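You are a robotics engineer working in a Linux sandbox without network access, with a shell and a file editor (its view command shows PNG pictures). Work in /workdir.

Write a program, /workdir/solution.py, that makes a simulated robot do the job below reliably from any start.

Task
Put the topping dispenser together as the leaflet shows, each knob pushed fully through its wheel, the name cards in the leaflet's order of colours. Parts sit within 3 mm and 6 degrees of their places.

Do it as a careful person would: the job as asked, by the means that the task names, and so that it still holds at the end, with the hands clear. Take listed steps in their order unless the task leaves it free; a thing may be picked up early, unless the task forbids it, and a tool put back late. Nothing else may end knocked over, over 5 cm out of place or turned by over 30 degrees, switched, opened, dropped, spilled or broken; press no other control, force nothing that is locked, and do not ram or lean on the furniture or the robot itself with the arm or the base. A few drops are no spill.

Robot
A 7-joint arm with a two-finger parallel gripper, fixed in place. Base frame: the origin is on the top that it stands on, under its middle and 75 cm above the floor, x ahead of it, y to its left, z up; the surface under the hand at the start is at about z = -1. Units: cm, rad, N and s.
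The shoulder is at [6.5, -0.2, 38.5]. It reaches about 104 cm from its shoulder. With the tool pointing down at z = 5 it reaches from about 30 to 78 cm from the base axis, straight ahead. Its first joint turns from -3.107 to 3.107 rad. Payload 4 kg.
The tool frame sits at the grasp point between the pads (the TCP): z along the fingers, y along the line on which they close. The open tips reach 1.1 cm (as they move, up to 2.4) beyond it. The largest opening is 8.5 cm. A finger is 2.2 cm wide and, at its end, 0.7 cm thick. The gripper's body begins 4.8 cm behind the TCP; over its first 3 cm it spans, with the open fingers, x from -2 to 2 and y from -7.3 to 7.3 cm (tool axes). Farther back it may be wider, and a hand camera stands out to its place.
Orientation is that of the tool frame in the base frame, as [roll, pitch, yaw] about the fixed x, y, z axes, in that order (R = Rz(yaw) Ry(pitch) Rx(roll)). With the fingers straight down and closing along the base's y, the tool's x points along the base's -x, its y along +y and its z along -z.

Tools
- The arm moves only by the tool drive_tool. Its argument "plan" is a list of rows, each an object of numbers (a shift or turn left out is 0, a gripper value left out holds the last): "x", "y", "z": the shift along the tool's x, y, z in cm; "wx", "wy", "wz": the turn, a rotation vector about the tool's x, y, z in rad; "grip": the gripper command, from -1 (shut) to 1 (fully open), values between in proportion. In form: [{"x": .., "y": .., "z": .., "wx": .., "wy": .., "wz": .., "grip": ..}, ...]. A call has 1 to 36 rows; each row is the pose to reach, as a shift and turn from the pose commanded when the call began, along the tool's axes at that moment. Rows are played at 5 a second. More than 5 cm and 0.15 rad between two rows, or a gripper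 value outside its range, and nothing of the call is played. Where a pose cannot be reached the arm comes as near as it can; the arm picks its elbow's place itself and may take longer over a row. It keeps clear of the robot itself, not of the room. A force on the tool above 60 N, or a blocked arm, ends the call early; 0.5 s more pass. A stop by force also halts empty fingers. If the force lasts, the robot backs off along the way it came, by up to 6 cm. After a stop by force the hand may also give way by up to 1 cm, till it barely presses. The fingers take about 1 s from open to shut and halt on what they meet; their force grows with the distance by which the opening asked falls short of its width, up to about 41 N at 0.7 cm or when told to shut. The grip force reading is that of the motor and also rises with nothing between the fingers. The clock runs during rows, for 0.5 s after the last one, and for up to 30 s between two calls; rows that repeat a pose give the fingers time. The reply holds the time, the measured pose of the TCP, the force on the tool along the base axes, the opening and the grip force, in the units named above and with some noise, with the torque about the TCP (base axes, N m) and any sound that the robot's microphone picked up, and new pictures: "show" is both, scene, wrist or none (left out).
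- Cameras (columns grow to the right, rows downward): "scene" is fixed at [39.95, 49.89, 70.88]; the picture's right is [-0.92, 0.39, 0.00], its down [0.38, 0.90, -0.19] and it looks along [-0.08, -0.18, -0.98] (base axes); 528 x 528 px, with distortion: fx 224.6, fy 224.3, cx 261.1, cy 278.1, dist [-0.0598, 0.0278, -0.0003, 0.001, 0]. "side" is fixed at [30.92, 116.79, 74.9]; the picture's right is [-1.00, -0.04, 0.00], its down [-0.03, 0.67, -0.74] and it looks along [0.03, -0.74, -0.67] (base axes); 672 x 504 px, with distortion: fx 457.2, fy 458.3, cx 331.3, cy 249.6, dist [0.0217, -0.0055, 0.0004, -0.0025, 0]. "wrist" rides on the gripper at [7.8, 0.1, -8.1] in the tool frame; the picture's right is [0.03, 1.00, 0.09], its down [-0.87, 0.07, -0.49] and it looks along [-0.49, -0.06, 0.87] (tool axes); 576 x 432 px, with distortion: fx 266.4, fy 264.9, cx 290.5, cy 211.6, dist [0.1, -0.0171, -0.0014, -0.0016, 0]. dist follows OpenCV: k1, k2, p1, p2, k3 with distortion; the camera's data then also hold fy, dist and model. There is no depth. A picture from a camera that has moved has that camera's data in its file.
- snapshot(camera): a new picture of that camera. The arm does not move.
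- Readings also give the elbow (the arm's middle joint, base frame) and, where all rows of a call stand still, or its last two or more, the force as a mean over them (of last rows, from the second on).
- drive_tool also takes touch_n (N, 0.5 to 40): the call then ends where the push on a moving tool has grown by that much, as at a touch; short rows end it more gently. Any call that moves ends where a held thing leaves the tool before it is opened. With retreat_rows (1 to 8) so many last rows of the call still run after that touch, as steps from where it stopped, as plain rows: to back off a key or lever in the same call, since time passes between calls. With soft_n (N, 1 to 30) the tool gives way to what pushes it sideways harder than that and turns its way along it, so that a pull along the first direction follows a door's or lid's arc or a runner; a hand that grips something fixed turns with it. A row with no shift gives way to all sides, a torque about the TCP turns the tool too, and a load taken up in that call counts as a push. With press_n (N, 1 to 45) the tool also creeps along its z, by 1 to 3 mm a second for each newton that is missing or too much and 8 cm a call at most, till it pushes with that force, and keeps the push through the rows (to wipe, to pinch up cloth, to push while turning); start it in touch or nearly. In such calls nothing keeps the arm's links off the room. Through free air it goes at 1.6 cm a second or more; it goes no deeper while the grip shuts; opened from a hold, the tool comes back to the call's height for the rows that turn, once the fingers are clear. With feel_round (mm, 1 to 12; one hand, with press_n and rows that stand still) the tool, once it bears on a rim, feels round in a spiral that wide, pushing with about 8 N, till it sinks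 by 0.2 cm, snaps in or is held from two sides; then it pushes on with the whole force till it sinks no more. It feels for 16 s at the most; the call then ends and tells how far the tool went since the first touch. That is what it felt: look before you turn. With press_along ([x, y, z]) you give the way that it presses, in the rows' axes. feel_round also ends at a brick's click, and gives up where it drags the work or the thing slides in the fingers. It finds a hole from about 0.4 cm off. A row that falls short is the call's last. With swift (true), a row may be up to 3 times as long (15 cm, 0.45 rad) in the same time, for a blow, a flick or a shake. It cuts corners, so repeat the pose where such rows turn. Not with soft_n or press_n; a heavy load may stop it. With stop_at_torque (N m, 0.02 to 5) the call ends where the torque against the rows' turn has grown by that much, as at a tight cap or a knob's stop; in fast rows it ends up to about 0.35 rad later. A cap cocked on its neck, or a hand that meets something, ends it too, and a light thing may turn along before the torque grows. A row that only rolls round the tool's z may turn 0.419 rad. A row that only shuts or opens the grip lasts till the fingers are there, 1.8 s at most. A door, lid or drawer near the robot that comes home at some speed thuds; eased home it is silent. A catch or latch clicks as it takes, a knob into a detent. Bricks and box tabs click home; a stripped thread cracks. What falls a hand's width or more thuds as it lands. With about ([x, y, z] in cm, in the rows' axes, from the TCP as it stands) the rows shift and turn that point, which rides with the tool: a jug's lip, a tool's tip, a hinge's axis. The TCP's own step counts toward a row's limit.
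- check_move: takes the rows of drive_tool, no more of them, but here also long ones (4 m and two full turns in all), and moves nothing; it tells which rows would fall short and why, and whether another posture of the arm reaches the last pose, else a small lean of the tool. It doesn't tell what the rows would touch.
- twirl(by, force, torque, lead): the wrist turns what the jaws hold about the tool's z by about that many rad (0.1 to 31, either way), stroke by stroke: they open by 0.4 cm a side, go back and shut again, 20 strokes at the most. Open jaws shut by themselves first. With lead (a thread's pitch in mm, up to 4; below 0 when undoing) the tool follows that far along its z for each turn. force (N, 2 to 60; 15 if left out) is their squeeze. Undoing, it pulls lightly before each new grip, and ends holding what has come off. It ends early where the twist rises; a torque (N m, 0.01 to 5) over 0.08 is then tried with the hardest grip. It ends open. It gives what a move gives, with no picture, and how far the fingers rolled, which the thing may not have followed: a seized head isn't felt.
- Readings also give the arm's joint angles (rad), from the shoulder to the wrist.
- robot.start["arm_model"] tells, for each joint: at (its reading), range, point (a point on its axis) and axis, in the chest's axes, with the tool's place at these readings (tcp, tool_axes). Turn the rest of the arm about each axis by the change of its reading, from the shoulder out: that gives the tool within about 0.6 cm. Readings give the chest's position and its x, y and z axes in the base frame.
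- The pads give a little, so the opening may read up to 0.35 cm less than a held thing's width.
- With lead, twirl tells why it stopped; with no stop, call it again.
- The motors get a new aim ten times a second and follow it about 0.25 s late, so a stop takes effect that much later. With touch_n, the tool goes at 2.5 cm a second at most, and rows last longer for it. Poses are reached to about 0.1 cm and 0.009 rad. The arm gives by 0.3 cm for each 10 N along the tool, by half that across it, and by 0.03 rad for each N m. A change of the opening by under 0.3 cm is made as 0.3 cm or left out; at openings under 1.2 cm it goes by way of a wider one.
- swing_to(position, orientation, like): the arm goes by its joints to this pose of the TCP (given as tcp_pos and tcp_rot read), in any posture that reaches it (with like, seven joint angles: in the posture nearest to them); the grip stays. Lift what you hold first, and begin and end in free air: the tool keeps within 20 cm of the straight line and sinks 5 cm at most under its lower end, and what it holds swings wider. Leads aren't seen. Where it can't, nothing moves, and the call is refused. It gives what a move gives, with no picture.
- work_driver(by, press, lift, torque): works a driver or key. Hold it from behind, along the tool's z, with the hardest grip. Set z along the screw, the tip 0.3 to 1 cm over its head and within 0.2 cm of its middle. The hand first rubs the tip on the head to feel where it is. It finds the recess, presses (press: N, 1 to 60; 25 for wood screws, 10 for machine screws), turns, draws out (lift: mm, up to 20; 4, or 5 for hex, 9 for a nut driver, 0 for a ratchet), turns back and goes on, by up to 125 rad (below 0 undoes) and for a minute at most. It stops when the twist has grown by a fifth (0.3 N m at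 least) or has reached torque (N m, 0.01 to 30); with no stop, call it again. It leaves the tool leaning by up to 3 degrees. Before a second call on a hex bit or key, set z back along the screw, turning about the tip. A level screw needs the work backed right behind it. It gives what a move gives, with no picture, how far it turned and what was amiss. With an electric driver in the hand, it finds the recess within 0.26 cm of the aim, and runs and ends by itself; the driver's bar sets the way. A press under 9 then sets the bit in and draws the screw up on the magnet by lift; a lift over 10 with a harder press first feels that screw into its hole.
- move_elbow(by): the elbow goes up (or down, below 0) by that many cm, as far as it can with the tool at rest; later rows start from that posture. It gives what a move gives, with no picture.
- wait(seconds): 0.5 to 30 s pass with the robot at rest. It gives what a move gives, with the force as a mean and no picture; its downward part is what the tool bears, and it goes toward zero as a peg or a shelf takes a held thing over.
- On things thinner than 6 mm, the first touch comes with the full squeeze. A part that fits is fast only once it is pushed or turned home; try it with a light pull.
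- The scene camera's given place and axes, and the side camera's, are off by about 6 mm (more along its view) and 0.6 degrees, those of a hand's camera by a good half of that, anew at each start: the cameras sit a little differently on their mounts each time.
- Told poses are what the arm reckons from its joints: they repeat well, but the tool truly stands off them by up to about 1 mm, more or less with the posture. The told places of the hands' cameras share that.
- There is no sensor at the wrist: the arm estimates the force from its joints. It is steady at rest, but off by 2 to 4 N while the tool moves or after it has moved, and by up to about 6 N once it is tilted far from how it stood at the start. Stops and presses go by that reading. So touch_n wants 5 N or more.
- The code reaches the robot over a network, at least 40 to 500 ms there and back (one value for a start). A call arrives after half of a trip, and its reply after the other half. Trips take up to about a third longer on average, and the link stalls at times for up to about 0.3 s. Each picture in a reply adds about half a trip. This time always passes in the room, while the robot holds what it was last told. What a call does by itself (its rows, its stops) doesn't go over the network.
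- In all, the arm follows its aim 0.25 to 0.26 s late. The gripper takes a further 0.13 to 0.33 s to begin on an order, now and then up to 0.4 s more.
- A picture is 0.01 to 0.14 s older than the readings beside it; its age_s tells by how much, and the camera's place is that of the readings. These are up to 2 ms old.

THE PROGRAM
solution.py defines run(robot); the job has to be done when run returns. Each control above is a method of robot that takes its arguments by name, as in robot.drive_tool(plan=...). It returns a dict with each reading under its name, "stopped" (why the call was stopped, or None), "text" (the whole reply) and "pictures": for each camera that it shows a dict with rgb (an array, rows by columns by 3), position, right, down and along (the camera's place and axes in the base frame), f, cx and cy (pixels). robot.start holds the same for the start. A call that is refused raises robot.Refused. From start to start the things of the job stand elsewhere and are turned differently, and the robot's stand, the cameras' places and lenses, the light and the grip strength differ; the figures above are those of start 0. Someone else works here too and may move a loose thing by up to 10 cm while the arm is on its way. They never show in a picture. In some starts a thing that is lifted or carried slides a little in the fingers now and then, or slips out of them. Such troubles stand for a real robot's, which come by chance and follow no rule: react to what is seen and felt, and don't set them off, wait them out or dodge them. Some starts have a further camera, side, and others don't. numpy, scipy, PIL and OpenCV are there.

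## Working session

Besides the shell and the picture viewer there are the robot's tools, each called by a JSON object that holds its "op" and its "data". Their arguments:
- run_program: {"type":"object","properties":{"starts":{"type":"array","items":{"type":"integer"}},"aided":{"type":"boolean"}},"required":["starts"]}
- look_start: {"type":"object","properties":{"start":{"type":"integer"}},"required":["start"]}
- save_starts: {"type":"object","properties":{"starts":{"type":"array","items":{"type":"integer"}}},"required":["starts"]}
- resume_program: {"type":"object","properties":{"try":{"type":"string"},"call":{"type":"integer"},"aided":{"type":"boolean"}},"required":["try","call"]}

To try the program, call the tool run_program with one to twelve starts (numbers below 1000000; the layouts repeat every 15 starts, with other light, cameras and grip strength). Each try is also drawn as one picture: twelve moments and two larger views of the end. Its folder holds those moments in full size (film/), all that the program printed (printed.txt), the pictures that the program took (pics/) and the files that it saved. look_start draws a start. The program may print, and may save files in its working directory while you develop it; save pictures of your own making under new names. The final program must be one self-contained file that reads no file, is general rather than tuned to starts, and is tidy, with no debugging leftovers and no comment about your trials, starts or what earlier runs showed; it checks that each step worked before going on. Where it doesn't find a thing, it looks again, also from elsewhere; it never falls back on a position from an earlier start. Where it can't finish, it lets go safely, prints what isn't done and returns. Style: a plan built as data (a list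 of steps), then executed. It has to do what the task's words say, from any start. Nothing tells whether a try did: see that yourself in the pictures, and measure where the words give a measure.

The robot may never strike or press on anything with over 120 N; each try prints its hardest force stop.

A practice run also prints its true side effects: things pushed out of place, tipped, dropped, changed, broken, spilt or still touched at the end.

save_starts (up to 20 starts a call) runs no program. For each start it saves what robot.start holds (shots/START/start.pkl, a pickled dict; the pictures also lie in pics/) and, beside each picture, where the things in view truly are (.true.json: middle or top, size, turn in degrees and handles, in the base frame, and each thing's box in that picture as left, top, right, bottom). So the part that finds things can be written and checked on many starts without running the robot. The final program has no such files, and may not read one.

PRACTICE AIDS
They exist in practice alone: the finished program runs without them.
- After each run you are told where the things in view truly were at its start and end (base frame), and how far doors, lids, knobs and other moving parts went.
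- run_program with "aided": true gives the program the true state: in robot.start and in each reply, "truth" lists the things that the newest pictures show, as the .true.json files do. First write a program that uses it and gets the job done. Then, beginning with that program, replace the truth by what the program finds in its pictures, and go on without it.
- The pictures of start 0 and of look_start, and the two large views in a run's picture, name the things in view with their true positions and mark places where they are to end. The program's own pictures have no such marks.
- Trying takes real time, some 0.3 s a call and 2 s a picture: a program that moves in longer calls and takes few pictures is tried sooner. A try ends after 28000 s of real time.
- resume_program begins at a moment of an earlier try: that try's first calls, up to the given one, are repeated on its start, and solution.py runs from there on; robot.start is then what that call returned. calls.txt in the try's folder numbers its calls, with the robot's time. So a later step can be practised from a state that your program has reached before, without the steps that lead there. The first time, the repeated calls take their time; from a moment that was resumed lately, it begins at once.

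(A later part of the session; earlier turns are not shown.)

{"op": "run_program", "data": {"starts": [0,1,2,3,4,5,6,7], "aided": true}}

```text
start 0: the program ran to its end; ended at 506 s after 188 calls; force stops 0; side effects: none; picture: runs/040_start0/film.png
truly, at the start (base frame, cm): topping dispenser stand middle [27.9, 28.1, 3.3], turned 101.0 degrees; crumb catcher middle [40.9, 36.1, -0.2], turned 104.0 degrees; granola name card middle [22.5, 56.2, 1.1], turned 107.0 degrees; wheel chute middle [11.3, 48.4, 2.3], turned 77.0 degrees; portion wheel middle [39.1, 63.4, 1.1], turned 90.0 degrees; dispenser knob middle [28.0, 60.0, 1.3], turned 58.0 degrees; topping hopper middle [55.9, -3.0, 4.8], turned 91.0 degrees; hopper lid middle [48.1, 14.1, 0.7], turned 123.0 degrees; raisins name card middle [20.2, 63.5, 1.1], turned -73.0 degrees; wheel chute middle [8.5, 60.3, 2.3], turned 85.0 degrees; portion wheel middle [37.9, 70.3, 1.1], turned 115.0 degrees; dispenser knob middle [25.8, 66.4, 1.3], turned 98.0 degrees; topping hopper middle [42.0, -8.4, 4.8], turned 98.0 degrees; hopper lid middle [36.8, 2.7, 0.7], turned 76.0 degrees; almonds name card middle [17.9, 70.7, 1.1], turned 107.0 degrees; wheel chute middle [9.6, 72.6, 2.3], turned 130.0 degrees
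truly, at the end (base frame, cm): topping dispenser stand middle [27.9, 28.1, 3.3], turned 101.0 degrees; crumb catcher middle [29.1, 28.4, 0.4], turned 101.0 degrees; granola name card middle [22.5, 56.2, 1.1], turned 107.0 degrees; wheel chute middle [26.6, 27.9, 9.3], turned 101.0 degrees; portion wheel middle [39.1, 63.4, 1.1], turned 90.0 degrees; dispenser knob middle [28.0, 60.0, 1.3], turned 58.0 degrees; topping hopper middle [55.9, -3.0, 4.8], turned 91.0 degrees; hopper lid middle [18.4, 85.8, 0.7], turned 101.0 degrees; raisins name card middle [20.3, 63.5, 1.1], turned -73.0 degrees; wheel chute middle [28.7, 17.6, 9.3], turned 102.0 degrees; portion wheel middle [37.9, 70.3, 1.1], turned 115.0 degrees; dispenser knob middle [25.8, 66.4, 1.3], turned 98.0 degrees; topping hopper middle [42.0, -8.4, 4.8], turned 98.0 degrees; hopper lid middle [36.8, 2.7, 0.7], turned 76.0 degrees; almonds name card middle [17.9, 70.7, 1.1], turned 107.0 degrees; wheel chute middle [16.2, 60.8, 1.8], turned -155.0 degrees
[61] crumb catcher (middle): it slipped out of the fingers
[178] chute (right): it slipped out of the fingers
ValueError('XA must be a 2-dimensional array.')

start 1: the program ran to its end; ended at 288 s after 120 calls; force stops 0; side effects: none; picture: runs/040_start1/film.png
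truly, at the start (base frame, cm): topping dispenser stand middle [28.4, 21.9, 4.0], turned 84.0 degrees; crumb catcher middle [50.3, 18.8, 0.5], turned 85.0 degrees; granola name card middle [35.8, 53.5, 1.8], turned 81.0 degrees; wheel chute middle [24.2, 47.5, 3.0], turned 94.0 degrees; portion wheel middle [22.6, 66.7, 1.8], turned 70.0 degrees; dispenser knob middle [39.9, 44.1, 2.0], turned 102.0 degrees; topping hopper middle [52.4, -19.1, 5.5], turned 91.0 degrees; hopper lid middle [51.0, -7.4, 1.4], turned 87.0 degrees; raisins name card middle [34.5, 46.0, 1.8], turned -99.0 degrees; wheel chute middle [29.2, 55.5, 3.0], turned 62.0 degrees; portion wheel middle [53.4, 56.4, 1.8], turned 104.0 degrees; dispenser knob middle [41.3, 50.6, 2.0], turned 98.0 degrees; topping hopper middle [38.7, -15.8, 5.5], turned 95.0 degrees; hopper lid middle [39.9, -2.9, 1.4], turned 78.0 degrees; almonds name card middle [37.0, 61.0, 1.8], turned 81.0 degrees; wheel chute middle [54.7, 44.6, 3.0], turned 73.0 degrees
truly, at the end (base frame, cm): topping dispenser stand middle [28.4, 21.9, 4.0], turned 84.0 degrees; crumb catcher middle [29.6, 21.7, 1.1], turned 84.0 degrees; granola name card middle [35.8, 53.5, 1.8], turned 81.0 degrees; wheel chute middle [24.2, 47.5, 3.0], turned 94.0 degrees; portion wheel middle [22.6, 66.7, 1.8], turned 70.0 degrees; dispenser knob middle [39.9, 44.1, 2.0], turned 102.0 degrees; topping hopper middle [52.4, -19.1, 5.5], turned 91.0 degrees; hopper lid middle [51.0, -7.4, 1.4], turned 87.0 degrees; raisins name card middle [34.5, 46.0, 1.8], turned -99.0 degrees; wheel chute middle [29.2, 55.5, 3.0], turned 62.0 degrees; portion wheel middle [53.4, 56.4, 1.8], turned 104.0 degrees; dispenser knob middle [41.3, 50.6, 2.0], turned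 98.0 degrees; topping hopper middle [38.7, -15.8, 5.5], turned 95.0 degrees; hopper lid middle [39.9, -2.9, 1.4], turned 78.0 degrees; almonds name card middle [37.0, 61.0, 1.8], turned 81.0 degrees; wheel chute middle [53.5, 34.4, 2.5], turned -133.0 degrees
[59] crumb catcher (middle): it slipped out of the fingers
[110] chute (left): it slipped out of the fingers
ValueError('XA must be a 2-dimensional array.')

start 2: the program ran to its end; ended at 710 s after 276 calls; force stops 0; side effects: none; picture: runs/040_start2/film.png
truly, at the start (base frame, cm): topping dispenser stand middle [36.2, 12.7, 4.3], turned 46.0 degrees; crumb catcher middle [56.3, 0.2, 0.8], turned 55.0 degrees; granola name card middle [66.5, 37.0, 2.1], turned -127.0 degrees; wheel chute middle [83.8, 28.5, 3.3], turned 58.0 degrees; portion wheel middle [54.6, 39.5, 2.1], turned 27.0 degrees; dispenser knob middle [64.1, 21.9, 2.2], turned 57.0 degrees; topping hopper middle [33.7, -33.9, 5.7], turned 60.0 degrees; hopper lid middle [44.6, -23.7, 1.6], turned 33.0 degrees; raisins name card middle [61.9, 30.9, 2.1], turned 53.0 degrees; wheel chute middle [75.3, 14.3, 3.3], turned 13.0 degrees; portion wheel middle [81.6, 22.1, 2.1], turned 58.0 degrees; dispenser knob middle [67.2, 26.0, 2.2], turned 51.0 degrees; topping hopper middle [23.5, -29.6, 5.7], turned 47.0 degrees; hopper lid middle [34.5, -16.7, 1.6], turned 55.0 degrees; almonds name card middle [57.3, 24.8, 2.1], turned 53.0 degrees; wheel chute middle [62.5, 45.6, 3.3], turned 89.0 degrees
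truly, at the end (base frame, cm): topping dispenser stand middle [36.2, 12.7, 4.3], turned 46.0 degrees; crumb catcher middle [37.0, 11.9, 1.4], turned 46.0 degrees; granola name card middle [66.5, 37.0, 2.1], turned -127.0 degrees; wheel chute middle [62.3, 26.0, 5.0], turned 36.0 degrees; portion wheel middle [54.6, 39.5, 2.1], turned 27.0 degrees; dispenser knob middle [64.1, 21.8, 2.2], turned 57.0 degrees; topping hopper middle [33.7, -33.9, 5.7], turned 60.0 degrees; hopper lid middle [44.6, -23.7, 1.6], turned 33.0 degrees; raisins name card middle [61.7, 31.0, 2.1], turned 53.0 degrees; wheel chute middle [28.0, 6.1, 10.3], turned 47.0 degrees; portion wheel middle [81.6, 22.1, 2.1], turned 58.0 degrees; dispenser knob middle [68.1, 26.6, 2.2], turned 34.0 degrees; topping hopper middle [23.5, -29.6, 5.7], turned 47.0 degrees; hopper lid middle [34.5, -16.7, 1.6], turned 55.0 degrees; almonds name card middle [57.1, 25.0, 2.1], turned 53.0 degrees; wheel chute middle [35.3, 13.6, 10.3], turned 46.0 degrees
[58] crumb catcher (middle): the fingers didn't close on it
[79] crumb catcher (middle): it slipped out of the fingers
[172] chute (right): it slipped out of the fingers
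[262] chute (right): it wasn't found
ValueError('XA must be a 2-dimensional array.')

start 3: the program ran to its end; ended at 114 s after 41 calls; force stops 0; side effects: none; picture: runs/040_start3/film.png
truly, at the start (base frame, cm): topping dispenser stand middle [28.1, 13.4, 4.3], turned 88.0 degrees; crumb catcher middle [49.3, 15.3, 0.8], turned 98.0 degrees; granola name card middle [31.6, 46.4, 2.1], turned -88.0 degrees; wheel chute middle [26.1, 38.5, 3.3], turned 99.0 degrees; portion wheel middle [51.5, 39.2, 2.0], turned 81.0 degrees; dispenser knob middle [39.4, 46.2, 2.2], turned 101.0 degrees; topping hopper middle [53.3, -22.7, 5.7], turned 75.0 degrees; hopper lid middle [49.5, -7.4, 1.6], turned 76.0 degrees; raisins name card middle [31.0, 61.6, 2.1], turned -88.0 degrees; wheel chute middle [20.8, 49.4, 3.3], turned 65.0 degrees; portion wheel middle [19.3, 62.3, 2.0], turned 96.0 degrees; dispenser knob middle [37.5, 52.0, 2.2], turned 87.0 degrees; topping hopper middle [35.5, -21.6, 5.7], turned 96.0 degrees; hopper lid middle [37.2, -10.5, 1.6], turned 90.0 degrees; almonds name card middle [31.3, 54.0, 2.1], turned -88.0 degrees; wheel chute middle [51.5, 46.5, 3.3], turned 73.0 degrees
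truly, at the end (base frame, cm): topping dispenser stand middle [28.1, 13.4, 4.3], turned 88.0 degrees; crumb catcher middle [49.3, 15.3, 0.8], turned 98.0 degrees; granola name card middle [31.6, 46.4, 2.1], turned -88.0 degrees; wheel chute middle [26.1, 38.5, 3.3], turned 99.0 degrees; portion wheel middle [51.5, 39.2, 2.0], turned 81.0 degrees; dispenser knob middle [39.4, 46.2, 2.2], turned 101.0 degrees; topping hopper middle [53.3, -22.7, 5.7], turned 75.0 degrees; hopper lid middle [49.5, -7.4, 1.6], turned 76.0 degrees; raisins name card middle [31.0, 61.6, 2.1], turned -88.0 degrees; wheel chute middle [20.8, 49.4, 3.3], turned 65.0 degrees; portion wheel middle [19.3, 62.3, 2.0], turned 96.0 degrees; dispenser knob middle [37.5, 52.0, 2.2], turned 87.0 degrees; topping hopper middle [35.5, -21.6, 5.7], turned 96.0 degrees; hopper lid middle [37.2, -10.5, 1.6], turned 90.0 degrees; almonds name card middle [31.3, 54.0, 2.1], turned -88.0 degrees; wheel chute middle [51.5, 46.5, 3.3], turned 73.0 degrees
ValueError('XA must be a 2-dimensional array.')

start 4: the program ran to its end; ended at 264 s after 115 calls; force stops 0; side effects: none; picture: runs/040_start4/film.png
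truly, at the start (base frame, cm): topping dispenser stand middle [26.3, 23.4, 3.9], turned 89.0 degrees; crumb catcher middle [47.1, 16.3, 0.4], turned 82.0 degrees; granola name card middle [33.7, 58.0, 1.7], turned 88.0 degrees; wheel chute middle [25.2, 45.9, 2.9], turned 72.0 degrees; portion wheel middle [51.7, 46.0, 1.7], turned 84.0 degrees; dispenser knob middle [39.8, 51.4, 1.9], turned 61.0 degrees; topping hopper middle [48.6, -21.2, 5.4], turned 93.0 degrees; hopper lid middle [50.5, -7.3, 1.3], turned 76.0 degrees; raisins name card middle [33.9, 65.6, 1.7], turned 88.0 degrees; wheel chute middle [56.2, 52.7, 2.9], turned 78.0 degrees; portion wheel middle [20.9, 56.6, 1.7], turned 68.0 degrees; dispenser knob middle [39.7, 56.6, 1.9], turned 85.0 degrees; topping hopper middle [38.0, -16.7, 5.4], turned 79.0 degrees; hopper lid middle [38.6, -4.2, 1.3], turned 75.0 degrees; almonds name card middle [33.4, 50.4, 1.7], turned -92.0 degrees; wheel chute middle [26.9, 66.5, 2.9], turned 83.0 degrees
truly, at the end (base frame, cm): topping dispenser stand middle [26.3, 23.4, 3.9], turned 89.0 degrees; crumb catcher middle [27.5, 23.3, 1.0], turned 89.0 degrees; granola name card middle [33.9, 58.0, 1.7], turned 88.0 degrees; wheel chute middle [25.2, 45.9, 2.9], turned 72.0 degrees; portion wheel middle [51.7, 46.0, 1.7], turned 84.0 degrees; dispenser knob middle [39.8, 51.4, 1.9], turned 61.0 degrees; topping hopper middle [48.6, -21.2, 5.4], turned 93.0 degrees; hopper lid middle [50.5, -7.3, 1.3], turned 76.0 degrees; raisins name card middle [33.9, 65.6, 1.7], turned 88.0 degrees; wheel chute middle [56.2, 52.7, 2.9], turned 78.0 degrees; portion wheel middle [20.5, 56.6, 1.7], turned 67.0 degrees; dispenser knob middle [39.8, 56.6, 1.9], turned 85.0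 degrees; topping hopper middle [38.0, -16.7, 5.4], turned 79.0 degrees; hopper lid middle [38.6, -4.2, 1.3], turned 75.0 degrees; almonds name card middle [33.4, 50.4, 1.7], turned -92.0 degrees; wheel chute middle [26.9, 53.3, 2.4], turned -98.0 degrees
[57] crumb catcher (middle): it slipped out of the fingers
[106] chute (left): it slipped out of the fingers
ValueError('XA must be a 2-dimensional array.')

start 5: the program ran to its end; ended at 2314 s after 885 calls; force stops 0; side effects: td hopper1 on the floor; picture: runs/040_start5/film.png
truly, at the start (base frame, cm): topping dispenser stand middle [30.9, -1.0, 3.6], turned 49.0 degrees; crumb catcher middle [47.5, -15.8, 0.1], turned 27.0 degrees; granola name card middle [55.0, 13.4, 1.4], turned -133.0 degrees; wheel chute middle [46.6, 15.7, 2.6], turned 61.0 degrees; portion wheel middle [51.3, 22.8, 1.3], turned 40.0 degrees; dispenser knob middle [60.1, 9.8, 1.5], turned 59.0 degrees; topping hopper middle [19.3, -46.3, 5.0], turned 45.0 degrees; hopper lid middle [29.6, -36.3, 0.9], turned 40.0 degrees; raisins name card middle [60.2, 18.9, 1.4], turned -133.0 degrees; wheel chute middle [63.6, -2.4, 2.6], turned 13.0 degrees; portion wheel middle [72.5, -1.1, 1.3], turned 23.0 degrees; dispenser knob middle [65.1, 14.3, 1.5], turned 47.0 degrees; topping hopper middle [10.6, -36.7, 5.0], turned 62.0 degrees; hopper lid middle [23.2, -26.2, 0.9], turned 35.0 degrees; almonds name card middle [65.5, 24.4, 1.4], turned -133.0 degrees; wheel chute middle [81.3, 8.0, 2.6], turned 48.0 degrees
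truly, at the end (base frame, cm): topping dispenser stand middle [30.9, -1.0, 3.6], turned 49.0 degrees; crumb catcher middle [31.8, -1.8, 0.7], turned 49.0 degrees; granola name card middle [27.8, -12.2, 7.6], turned 48.0 degrees; wheel chute middle [48.7, 14.7, 2.1], turned -171.0 degrees; portion wheel middle [48.9, 26.6, 1.7], turned 51.0 degrees; dispenser knob middle [58.9, 1.9, 3.6], turned -77.0 degrees; topping hopper middle [22.9, -8.0, 18.0], turned 48.0 degrees; hopper lid middle [22.9, -8.0, 24.6], turned 48.0 degrees; raisins name card middle [34.7, -4.4, 7.6], turned -132.0 degrees; wheel chute middle [22.9, -8.0, 9.6], turned 49.0 degrees; portion wheel middle [29.8, -0.2, 11.3], turned 49.0 degrees; dispenser knob middle [49.2, -16.2, 0.4], turned 47.0 degrees; topping hopper middle [145.7, -26.4, -70.4], turned 125.0 degrees; hopper lid middle [29.9, 0.0, 24.6], turned 49.0 degrees; almonds name card middle [41.7, 3.4, 7.6], turned -131.0 degrees; wheel chute middle [29.9, -0.1, 9.6], turned -131.0 degrees
[83] crumb catcher (middle): it slipped out of the fingers
[107] crumb catcher (middle): it slipped out of the fingers
[197] chute (middle): it slipped out of the fingers
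[291] chute (right): it wasn't found
[299] chute (right): it wasn't found
[307] chute (right): it wasn't found
[315] chute (right): it wasn't found
[329] wheel (left): the fingers didn't close on it
[344] wheel (left): the fingers didn't close on it
[359] wheel (left): the fingers didn't close on it
[377] wheel (left): it slipped out of the fingers
[418] wheel (middle): it slipped out of the fingers
[457] knob (left): it slipped out of the fingers
[499] knob (middle): it slipped out of the fingers
[563] hopper (middle): it slipped out of the fingers
[741] orange card (left): it slipped out of the fingers
[771] orange card (left): it isn't where it was
Not done: chute (right): it wasn't found.
Not done: wheel (right): an earlier part is missing.
Not done: knob (right): an earlier part is missing.
Not done: hopper (right): an earlier part is missing.

start 6: the program ran to its end; ended at 356 s after 155 calls; force stops 0; side effects: none; picture: runs/040_start6/film.png
truly, at the start (base frame, cm): topping dispenser stand middle [38.2, 5.9, 4.2], turned 72.0 degrees; crumb catcher middle [50.8, -8.2, 0.7], turned 54.0 degrees; granola name card middle [62.2, 36.3, 2.0], turned -115.0 degrees; wheel chute middle [49.8, 27.9, 3.2], turned 45.0 degrees; portion wheel middle [72.3, 12.4, 1.9], turned 99.0 degrees; dispenser knob middle [62.8, 21.0, 2.1], turned 40.0 degrees; topping hopper middle [36.1, -42.0, 5.6], turned 37.0 degrees; hopper lid middle [41.6, -29.1, 1.5], turned 60.0 degrees; raisins name card middle [55.9, 22.5, 2.0], turned -115.0 degrees; wheel chute middle [53.4, 36.3, 3.2], turned 54.0 degrees; portion wheel middle [77.8, 17.3, 1.9], turned 50.0 degrees; dispenser knob middle [65.7, 25.8, 2.1], turned 75.0 degrees; topping hopper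 middle [21.5, -36.5, 5.6], turned 55.0 degrees; hopper lid middle [27.4, -23.4, 1.5], turned 69.0 degrees; almonds name card middle [59.0, 29.4, 2.0], turned -115.0 degrees; wheel chute middle [58.6, 44.1, 3.2], turned 31.0 degrees
truly, at the end (base frame, cm): topping dispenser stand middle [38.2, 5.9, 4.2], turned 72.0 degrees; crumb catcher middle [39.3, 5.6, 1.3], turned 72.0 degrees; granola name card middle [62.2, 36.3, 2.0], turned -115.0 degrees; wheel chute middle [37.0, 6.3, 10.2], turned 73.0 degrees; portion wheel middle [72.3, 12.4, 1.9], turned 99.0 degrees; dispenser knob middle [62.8, 21.0, 2.1], turned 40.0 degrees; topping hopper middle [36.1, -42.0, 5.6], turned 37.0 degrees; hopper lid middle [41.6, -29.1, 1.5], turned 60.0 degrees; raisins name card middle [55.9, 22.5, 2.0], turned -115.0 degrees; wheel chute middle [33.7, -3.7, 10.2], turned 72.0 degrees; portion wheel middle [77.8, 17.3, 1.9], turned 50.0 degrees; dispenser knob middle [65.7, 25.8, 2.1], turned 75.0 degrees; topping hopper middle [21.5, -36.5, 5.6], turned 55.0 degrees; hopper lid middle [27.4, -23.4, 1.5], turned 69.0 degrees; almonds name card middle [59.0, 29.4, 2.0], turned -115.0 degrees; wheel chute middle [66.5, 50.3, 2.7], turned -120.0 degrees
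[87] chute (left): it slipped out of the fingers
[146] chute (right): it slipped out of the fingers
ValueError('XA must be a 2-dimensional array.')

start 7: the program ran to its end; ended at 338 s after 119 calls; force stops 0; side effects: none; picture: runs/040_start7/film.png
truly, at the start (base frame, cm): topping dispenser stand middle [32.8, 15.6, 3.5], turned 81.0 degrees; crumb catcher middle [49.2, 14.8, 0.0], turned 91.0 degrees; granola name card middle [31.9, 54.5, 1.3], turned -84.0 degrees; wheel chute middle [51.6, 49.6, 2.5], turned 91.0 degrees; portion wheel middle [25.1, 59.7, 1.2], turned 93.0 degrees; dispenser knob middle [39.6, 39.0, 1.4], turned 106.0 degrees; topping hopper middle [48.6, -24.5, 4.9], turned 62.0 degrees; hopper lid middle [48.9, -7.0, 0.8], turned 98.0 degrees; raisins name card middle [33.5, 39.3, 1.3], turned -83.0 degrees; wheel chute middle [25.1, 47.9, 2.5], turned 95.0 degrees; portion wheel middle [26.7, 40.4, 1.2], turned 91.0 degrees; dispenser knob middle [39.3, 47.6, 1.4], turned 96.0 degrees; topping hopper middle [35.4, -22.5, 4.9], turned 87.0 degrees; hopper lid middle [36.2, -8.2, 0.8], turned 93.0 degrees; almonds name card middle [32.7, 46.9, 1.3], turned -84.0 degrees; wheel chute middle [51.6, 40.6, 2.5], turned 79.0 degrees
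truly, at the end (base frame, cm): topping dispenser stand middle [32.8, 15.6, 3.5], turned 81.0 degrees; crumb catcher middle [44.5, 14.1, 0.0], turned 82.0 degrees; granola name card middle [31.9, 54.5, 1.3], turned -84.0 degrees; wheel chute middle [51.6, 49.6, 2.5], turned 91.0 degrees; portion wheel middle [25.1, 59.7, 1.2], turned 93.0 degrees; dispenser knob middle [39.6, 39.0, 1.4], turned 106.0 degrees; topping hopper middle [48.6, -24.5, 4.9], turned 62.0 degrees; hopper lid middle [48.9, -7.0, 0.8], turned 98.0 degrees; raisins name card middle [33.5, 39.3, 1.3], turned -83.0 degrees; wheel chute middle [25.1, 47.9, 2.5], turned 95.0 degrees; portion wheel middle [26.7, 40.4, 1.2], turned 91.0 degrees; dispenser knob middle [39.3, 47.6, 1.4], turned 96.0 degrees; topping hopper middle [35.4, -22.5, 4.9], turned 87.0 degrees; hopper lid middle [36.2, -8.2, 0.8], turned 93.0 degrees; almonds name card middle [32.7, 46.9, 1.3], turned -84.0 degrees; wheel chute middle [49.7, 34.0, 2.0], turned -89.0 degrees
[60] crumb catcher (middle): it slipped out of the fingers
[109] chute (left): it slipped out of the fingers
ValueError('XA must be a 2-dimensional array.')
```

```bash
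cd /workdir; tail -16 runs/040_start1/log.txt | cut -c1-200; grep -h "DROP\|leads\|accept\|TROUBLE" runs/040_start[0-7]/log.txt | sed 's/ [0-9]*s\]//; s/  */ /g' | cut -c1-150
```

```text
  File "solution.py", line 1624, in track_down
    self.follow_up(merit, part)
    ~~~~~~~~~~~~~~^^^^^^^^^^^^^
  File "solution.py", line 1635, in follow_up
    merit, part = (self.bench.leads(kind, self.views[known:], regions) or [(0, part)])[0]
                   ~~~~~~~~~~~~~~~~^^^^^^^^^^^^^^^^^^^^^^^^^^^^^^^^^^^
  File "solution.py", line 2364, in g
    try: out=f(self,*a,**k)
             ~^^^^^^^^^^^^^
  File "solution.py", line 1307, in leads
    for spot in spots[(cdist(spots[:, :2], self.spots[:, :2]) < 5).any(1)][:4]:
                       ~~~~~^^^^^^^^^^^^^^^^^^^^^^^^^^^^^^^^^
    raise ValueError('XA must be a 2-dimensional array.')
ValueError: XA must be a 2-dimensional array.

[21 TROUBLE in look_at the camera can't be brought into place
[59 DROP lid [48.3 13.3 10.1] fall 7.1
[61 TROUBLE in go it slipped out of the fingers
[71 leads lid 4 [(0.99, [46.0, 14.3, 0.5]), (0.93, [46.0, 14.3, 0.5]), (0.9, [46.0, 14.3, 0.5])] cpu 98
[71 accept lid [46. 14.3 0.5] up [-0. -0. 1.]
[176 DROP chute [ 9.5 71.8 12.1] fall 7.9
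[178 TROUBLE in go it slipped out of the fingers
[188 leads chute 4 [(0.61, [16.2, 60.7, 1.6]), (0.61, [16.2, 60.7, 1.6]), (0.57, [15.9, 61.0, 1.9])] cpu 117
[188 TROUBLE in look_at the camera can't be brought into place
[188 TROUBLE in look_at the camera can't be brought into place
[188 TROUBLE in look_at the camera can't be brought into place
 merit, part = (self.bench.leads(kind, self.views[known:], regions) or [(0, part)])[0]
 File "solution.py", line 1307, in leads
[57 DROP crumb catcher [52.5 19. 5.4] fall 2.5
[59 TROUBLE in go it slipped out of the fingers
[69 leads crumb catcher 4 [(0.9, [45.7, 19.8, 0.5]), (0.84, [45.7, 19.8, 0.5]), (0.08, [38.4, 10.7, 0.5])] cpu 86
[69 accept crumb catcher [45.7 19.8 0.5] up [0. 0. 1.]
[108 DROP chute [54.9 44.6 10.8] fall 5.8
[110 TROUBLE in go it slipped out of the fingers
[120 leads chute 4 [(0.74, [53.4, 34.4, 2.5]), (0.74, [53.4, 34.4, 2.5]), (0.7, [53.5, 34.4, 2.7])] cpu 101
[120 TROUBLE in look_at the camera can't be brought into place
[120 TROUBLE in look_at the camera can't be brought into place
[120 TROUBLE in look_at the camera can't be brought into place
 merit, part = (self.bench.leads(kind, self.views[known:], regions) or [(0, part)])[0]
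 File "solution.py", line 1307, in leads
[58 TROUBLE in grip the fingers didn't close on it
[67 leads crumb catcher 4 [(0.91, [49.8, 0.7, 0.7]), (0.87, [49.9, 0.7, 0.7]), (0.08, [56.8, 0.5, 0.7])] cpu 85
[67 accept crumb catcher [49.8 0.7 0.7] up [-0. -0. 1.]
[77 DROP crumb catcher [54.3 -2.3 5.4] fall 2.3
[79 TROUBLE in go it slipped out of the fingers
[89 leads crumb catcher 4 [(0.89, [49.9, 0.6, 0.7]), (0.83, [49.9, 0.6, 0.7])] cpu 87
[89 accept crumb catcher [49.9 0.6 0.7] up [-0. 0. 1.]
[170 DROP chute [68.3 25.7 18.1] fall 12.3
[172 TROUBLE in go it slipped out of the fingers
[181 leads chute 4 [(0.55, [62.6, 26.6, 4.4]), (0.5, [62.5, 26.7, 4.5]), (0.09, [62.7, 27.2, 5.7])] cpu 105
[187 leads chute 3 [(0.09, [62.4, 25.5, 4.0]), (0.09, [61.9, 26.2, 4.3]), (0.09, [63.2, 26.3, 5.6])] cpu 109
[187 leads chute 7 [(0.09, [63.0, 26.7, 5.7]), (0.09, [63.0, 26.5, 5.6]), (0.09, [62.2, 26.1, 5.3])] cpu 153
[218 leads chute 22 [(0.09, [62.9, 26.7, 5.8]), (0.09, [63.0, 26.6, 5.8]), (0.09, [63.1, 26.6, 5.9])] cpu 203
[249 leads chute 37 [(0.42, [62.6, 26.3, 5.3]), (0.41, [1.6, 19.0, 13.2]), (0.35, [1.4, 18.5, 13.4])] cpu 259
[262 leads chute 3 [(0.09, [3.9, 18.9, 13.7]), (0.09, [4.5, 19.6, 14.7]), (0.09, [6.9, 18.4, 14.2])] cpu 263
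[262 TROUBLE in advance it wasn't found
[270 leads chute 4 [(0.09, [7.4, 19.6, 14.7]), (0.09, [7.0, 19.5, 14.3]), (0.09, [6.4, 19.9, 14.1])] cpu 274
[270 leads chute 4 [(0.57, [19.5, -10.3, 2.7]), (0.45, [19.0, -11.0, 2.5]), (0.45, [29.5, -13.9, 2.2])] cpu 286
[270 TROUBLE in look_at the camera can't be brought into place
[270 TROUBLE in look_at the camera can't be brought into place
[270 TROUBLE in look_at the camera can't be brought into place
 merit, part = (self.bench.leads(kind, self.views[known:], regions) or [(0, part)])[0]
 File "solution.py", line 1307, in leads
[19 TROUBLE in look_at the camera can't be brought into place
[41 leads knob 17 [(0.77, [36.9, 59.9, 2.2]), (0.76, [36.9, 59.9, 2.2]), (0.76, [36.9, 59.9, 2.2])] cpu 163
[41 TROUBLE in look_at the camera can't be brought into place
[41 TROUBLE in look_at the camera can't be brought into place
[41 TROUBLE in look_at the camera can't be brought into place
 merit, part = (self.bench.leads(kind, self.views[known:], regions) or [(0, part)])[0]
 File "solution.py", line 1307, in leads
[55 DROP crumb catcher [52.4 15.6 5.1] fall 2.4
[57 TROUBLE in go it slipped out of the fingers
[67 leads crumb catcher 4 [(0.92, [47.2, 16.3, 0.4]), (0.86, [47.2, 16.3, 0.4]), (0.08, [43.2, 6.3, 0.4])] cpu 88
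[67 accept crumb catcher [47.2 16.3 0.4] up [-0. 0.01 1. ]
[104 DROP chute [26.9 66.1 17.4] fall 12.5
[106 TROUBLE in go it slipped out of the fingers
[115 leads chute 4 [(0.62, [26.9, 53.2, 2.4]), (0.53, [26.9, 53.1, 2.5]), (0.33, [14.4, 45.2, 7.1])] cpu 103
[115 TROUBLE in look_at the camera can't be brought into place
[115 TROUBLE in look_at the camera can't be brought into place
[115 TROUBLE in look_at the camera can't be brought into place
 merit, part = (self.bench.leads(kind, self.views[known:], regions) or [(0, part)])[0]
 File "solution.py", line 1307, in leads
[19 TROUBLE in look_at the camera can't be brought into place
[81 DROP crumb catcher [ 49.8 -20.6 4.7] fall 2.3
[83 TROUBLE in go it slipped out of the fingers
[93 leads crumb catcher 4 [(0.85, [47.4, -15.8, 0.0]), (0.79, [47.4, -15.8, 0.0]), (0.08, [53.1, -6.7, 0.1])] cpu 106
[99 leads crumb catcher 3 [(0.79, [47.4, -15.8, 0.0]), (0.72, [47.4, -15.8, 0.0])] cpu 107
[99 accept crumb catcher [ 47.4 -15.8 0. ] up [ 0. -0. 1.]
[107 TROUBLE in advance it slipped out of the fingers
[117 leads crumb catcher 4 [(0.85, [47.4, -15.8, 0.1]), (0.79, [47.4, -15.8, 0.0]), (0.08, [53.3, -6.7, 0.1])] cpu 109
[123 leads crumb catcher 3 [(0.78, [47.3, -15.8, 0.0]), (0.72, [47.4, -15.8, 0.0])] cpu 110
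[123 accept crumb catcher [ 47.3 -15.8 0. ] up [ 0. -0. 1.]
[195 DROP chute [46.8 15.8 9.2] fall 4.6
[197 TROUBLE in go it slipped out of the fingers
[207 leads chute 4 [(0.05, [49.0, 17.8, 2.1]), (0.02, [51.3, 16.9, 2.6]), (0.01, [49.8, 17.6, 4.9])] cpu 131
[207 leads chute 4 [(0.39, [83.0, -1.1, 2.1]), (0.2, [30.6, -49.4, 2.7]), (0.2, [30.6, -49.4, 2.7])] cpu 169
[238 leads chute 19 [(0.29, [44.7, 64.5, 2.7]), (0.27, [8.2, 8.1, 2.3]), (0.24, [45.2, 64.5, 2.8])] cpu 221
[270 leads chute 34 [(0.29, [44.7, 64.5, 2.7]), (0.24, [45.2, 64.5, 2.8]), (0.09, [4.4, -9.2, 13.7])] cpu 279
[291 TROUBLE in advance it wasn't found
[299 TROUBLE in advance it wasn't found
[307 TROUBLE in advance it wasn't found
[315 TROUBLE in advance it wasn't found
[329 TROUBLE in grip the fingers didn't close on it
[338 leads wheel 4 [(0.89, [51.3, 22.8, 1.4]), (0.88, [51.3, 22.8, 1.4]), (0.83, [51.3, 22.8, 1.4])] cpu 291
[338 accept wheel [51.3 22.8 1.4] up [-0. -0.01 1. ]
[344 TROUBLE in grip the fingers didn't close on it
[353 leads wheel 4 [(0.87, [51.3, 22.8, 1.4]), (0.82, [51.3, 22.8, 1.4]), (0.79, [51.3, 22.8, 1.4])] cpu 298
[353 accept wheel [51.3 22.8 1.4] up [-0. 0. 1.]
[359 TROUBLE in grip the fingers didn't close on it
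[368 leads wheel 4 [(0.87, [51.3, 22.9, 1.4]), (0.86, [51.3, 22.9, 1.4]), (0.82, [51.3, 22.9, 1.4])] cpu 305
[368 accept wheel [51.3 22.9 1.4] up [0. 0. 1.]
[375 DROP wheel [51.7 22.5 7.3] fall 2.5
[377 TROUBLE in go it slipped out of the fingers
[387 leads wheel 4 [(0.99, [48.9, 26.5, 1.7]), (0.98, [48.9, 26.5, 1.7]), (0.93, [48.9, 26.5, 1.6])] cpu 312
[387 accept wheel [48.9 26.5 1.7] up [-0. 1. 0.]
[416 DROP wheel [72.5 -1.4 11.9] fall 7.2
[418 TROUBLE in go it slipped out of the fingers
[428 leads wheel 4 [(0.97, [58.8, -5.1, 1.4]), (0.91, [58.8, -5.1, 1.4]), (0.9, [58.8, -5.1, 1.4])] cpu 321
[428 accept wheel [58.8 -5.1 1.4] up [-0. -0. 1.]
[455 DROP knob [62.6 7.5 7.2] fall 3.0
[457 TROUBLE in go it slipped out of the fingers
[467 leads knob 4 [(0.98, [59.6, 8.8, 1.6]), (0.96, [59.6, 8.8, 1.6]), (0.96, [59.6, 8.8, 1.6])] cpu 340
[467 accept knob [59.6 8.8 1.6] up [0.17 0.03 0.99]
[497 DROP knob [60.1 5.2 13.2] fall 9.0
[499 TROUBLE in go it slipped out of the fingers
[509 leads knob 4 [(0.86, [58.8, 1.9, 3.7]), (0.86, [58.8, 1.9, 3.7]), (0.84, [58.8, 1.9, 3.7])] cpu 358
[509 accept knob [58.8 1.9 3.7] up [-0. 1. -0.]
[561 DROP hopper [ 28. -12.4 44. ] fall 33.7
[563 TROUBLE in go it slipped out of the fingers
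[584 leads hopper 4 [(0.08, [39.5, -19.6, 5.1]), (0.08, [40.6, -16.5, 5.1]), (0.08, [20.7, 7.9, 3.6])] cpu 380
[584 leads hopper 4 [(0.5, [66.9, 62.9, 6.3]), (0.11, [66.5, -18.7, 3.6]), (0.08, [18.7, -37.3, 5.1])] cpu 422
[593 leads hopper 3 [(0.08, [70.1, 66.4, 5.1]), (0.08, [66.2, 60.1, 3.6]), (0.08, [71.8, 65.7, 3.6])] cpu 424
[624 leads hopper 22 [(0.08, [88.7, 37.2, 5.1]), (0.08, [80.6, 26.8, 5.1]), (0.08, [84.5, 30.3, 5.1])] cpu 487
[656 leads hopper 37 [(0.08, [52.6, 57.9, 3.6]), (0.08, [60.0, 52.0, 3.6]), (0.08, [44.6, -4.4, 3.6])] cpu 550
[739 DROP orange card [47.8 5.9 30. ] fall 26.7
[741 TROUBLE in go it slipped out of the fingers
[750 leads orange card 4 [(1.08, [43.2, -1.2, -0.5]), (1.03, [43.2, -1.2, -0.5]), (1.03, [43.2, -1.2, -0.5])] cpu 567
[750 accept orange card [43.2 -1.2 -0.5] up [0. 1. 0.]
[771 TROUBLE in grip it isn't where it was
[780 leads orange card 4 [(1.12, [54.4, -8.9, -0.5]), (1.06, [54.4, -8.9, -0.5]), (1.06, [54.4, -8.9, -0.5])] cpu 577
[780 accept orange card [54.4 -8.9 -0.5] up [0. 1. 0.]
[881 TROUBLE in go the arm didn't get there (out of reach)
[85 DROP chute [53.4 36.2 13.2] fall 8.1
[87 TROUBLE in go it slipped out of the fingers
[97 leads chute 4 [(0.88, [53.4, 36.2, 3.1]), (0.82, [53.4, 36.2, 3.1]), (0.38, [53.6, 36.9, 3.6])] cpu 103
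[97 accept chute [53.4 36.2 3.1] up [ 0. -0. 1.]
[146 TROUBLE in go it slipped out of the fingers
[155 leads chute 4 [(0.69, [66.6, 50.3, 2.6]), (0.65, [66.4, 50.0, 2.6]), (0.63, [66.6, 50.3, 2.7])] cpu 119
[155 TROUBLE in look_at the camera can't be brought into place
[155 TROUBLE in look_at the camera can't be brought into place
[155 TROUBLE in look_at the camera can't be brought into place
 merit, part = (self.bench.leads(kind, self.views[known:], regions) or [(0, part)])[0]
 File "solution.py", line 1307, in leads
[45 leads purple card 18 [(0.88, [33.5, 39.4, 1.3]), (0.88, [33.6, 39.3, 0.8]), (0.61, [33.3, 41.0, 1.2])] cpu 118
[45 accept purple card [33.5 39.4 1.3] up [ 0.02 -0. 1. ]
[58 DROP crumb catcher [53.2 13.4 8.1] fall 6.0
[60 TROUBLE in go it slipped out of the fingers
[107 DROP chute [51.7 40.5 9.3] fall 4.9
[109 TROUBLE in go it slipped out of the fingers
[119 leads chute 4 [(0.6, [49.8, 34.0, 1.9]), (0.55, [49.8, 34.0, 1.9]), (0.53, [50.8, 33.4, 1.9])] cpu 140
[119 TROUBLE in look_at the camera can't be brought into place
[119 TROUBLE in look_at the camera can't be brought into place
[119 TROUBLE in look_at the camera can't be brought into place
 merit, part = (self.bench.leads(kind, self.views[known:], regions) or [(0, part)])[0]
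 File "solution.py", line 1307, in leads
```

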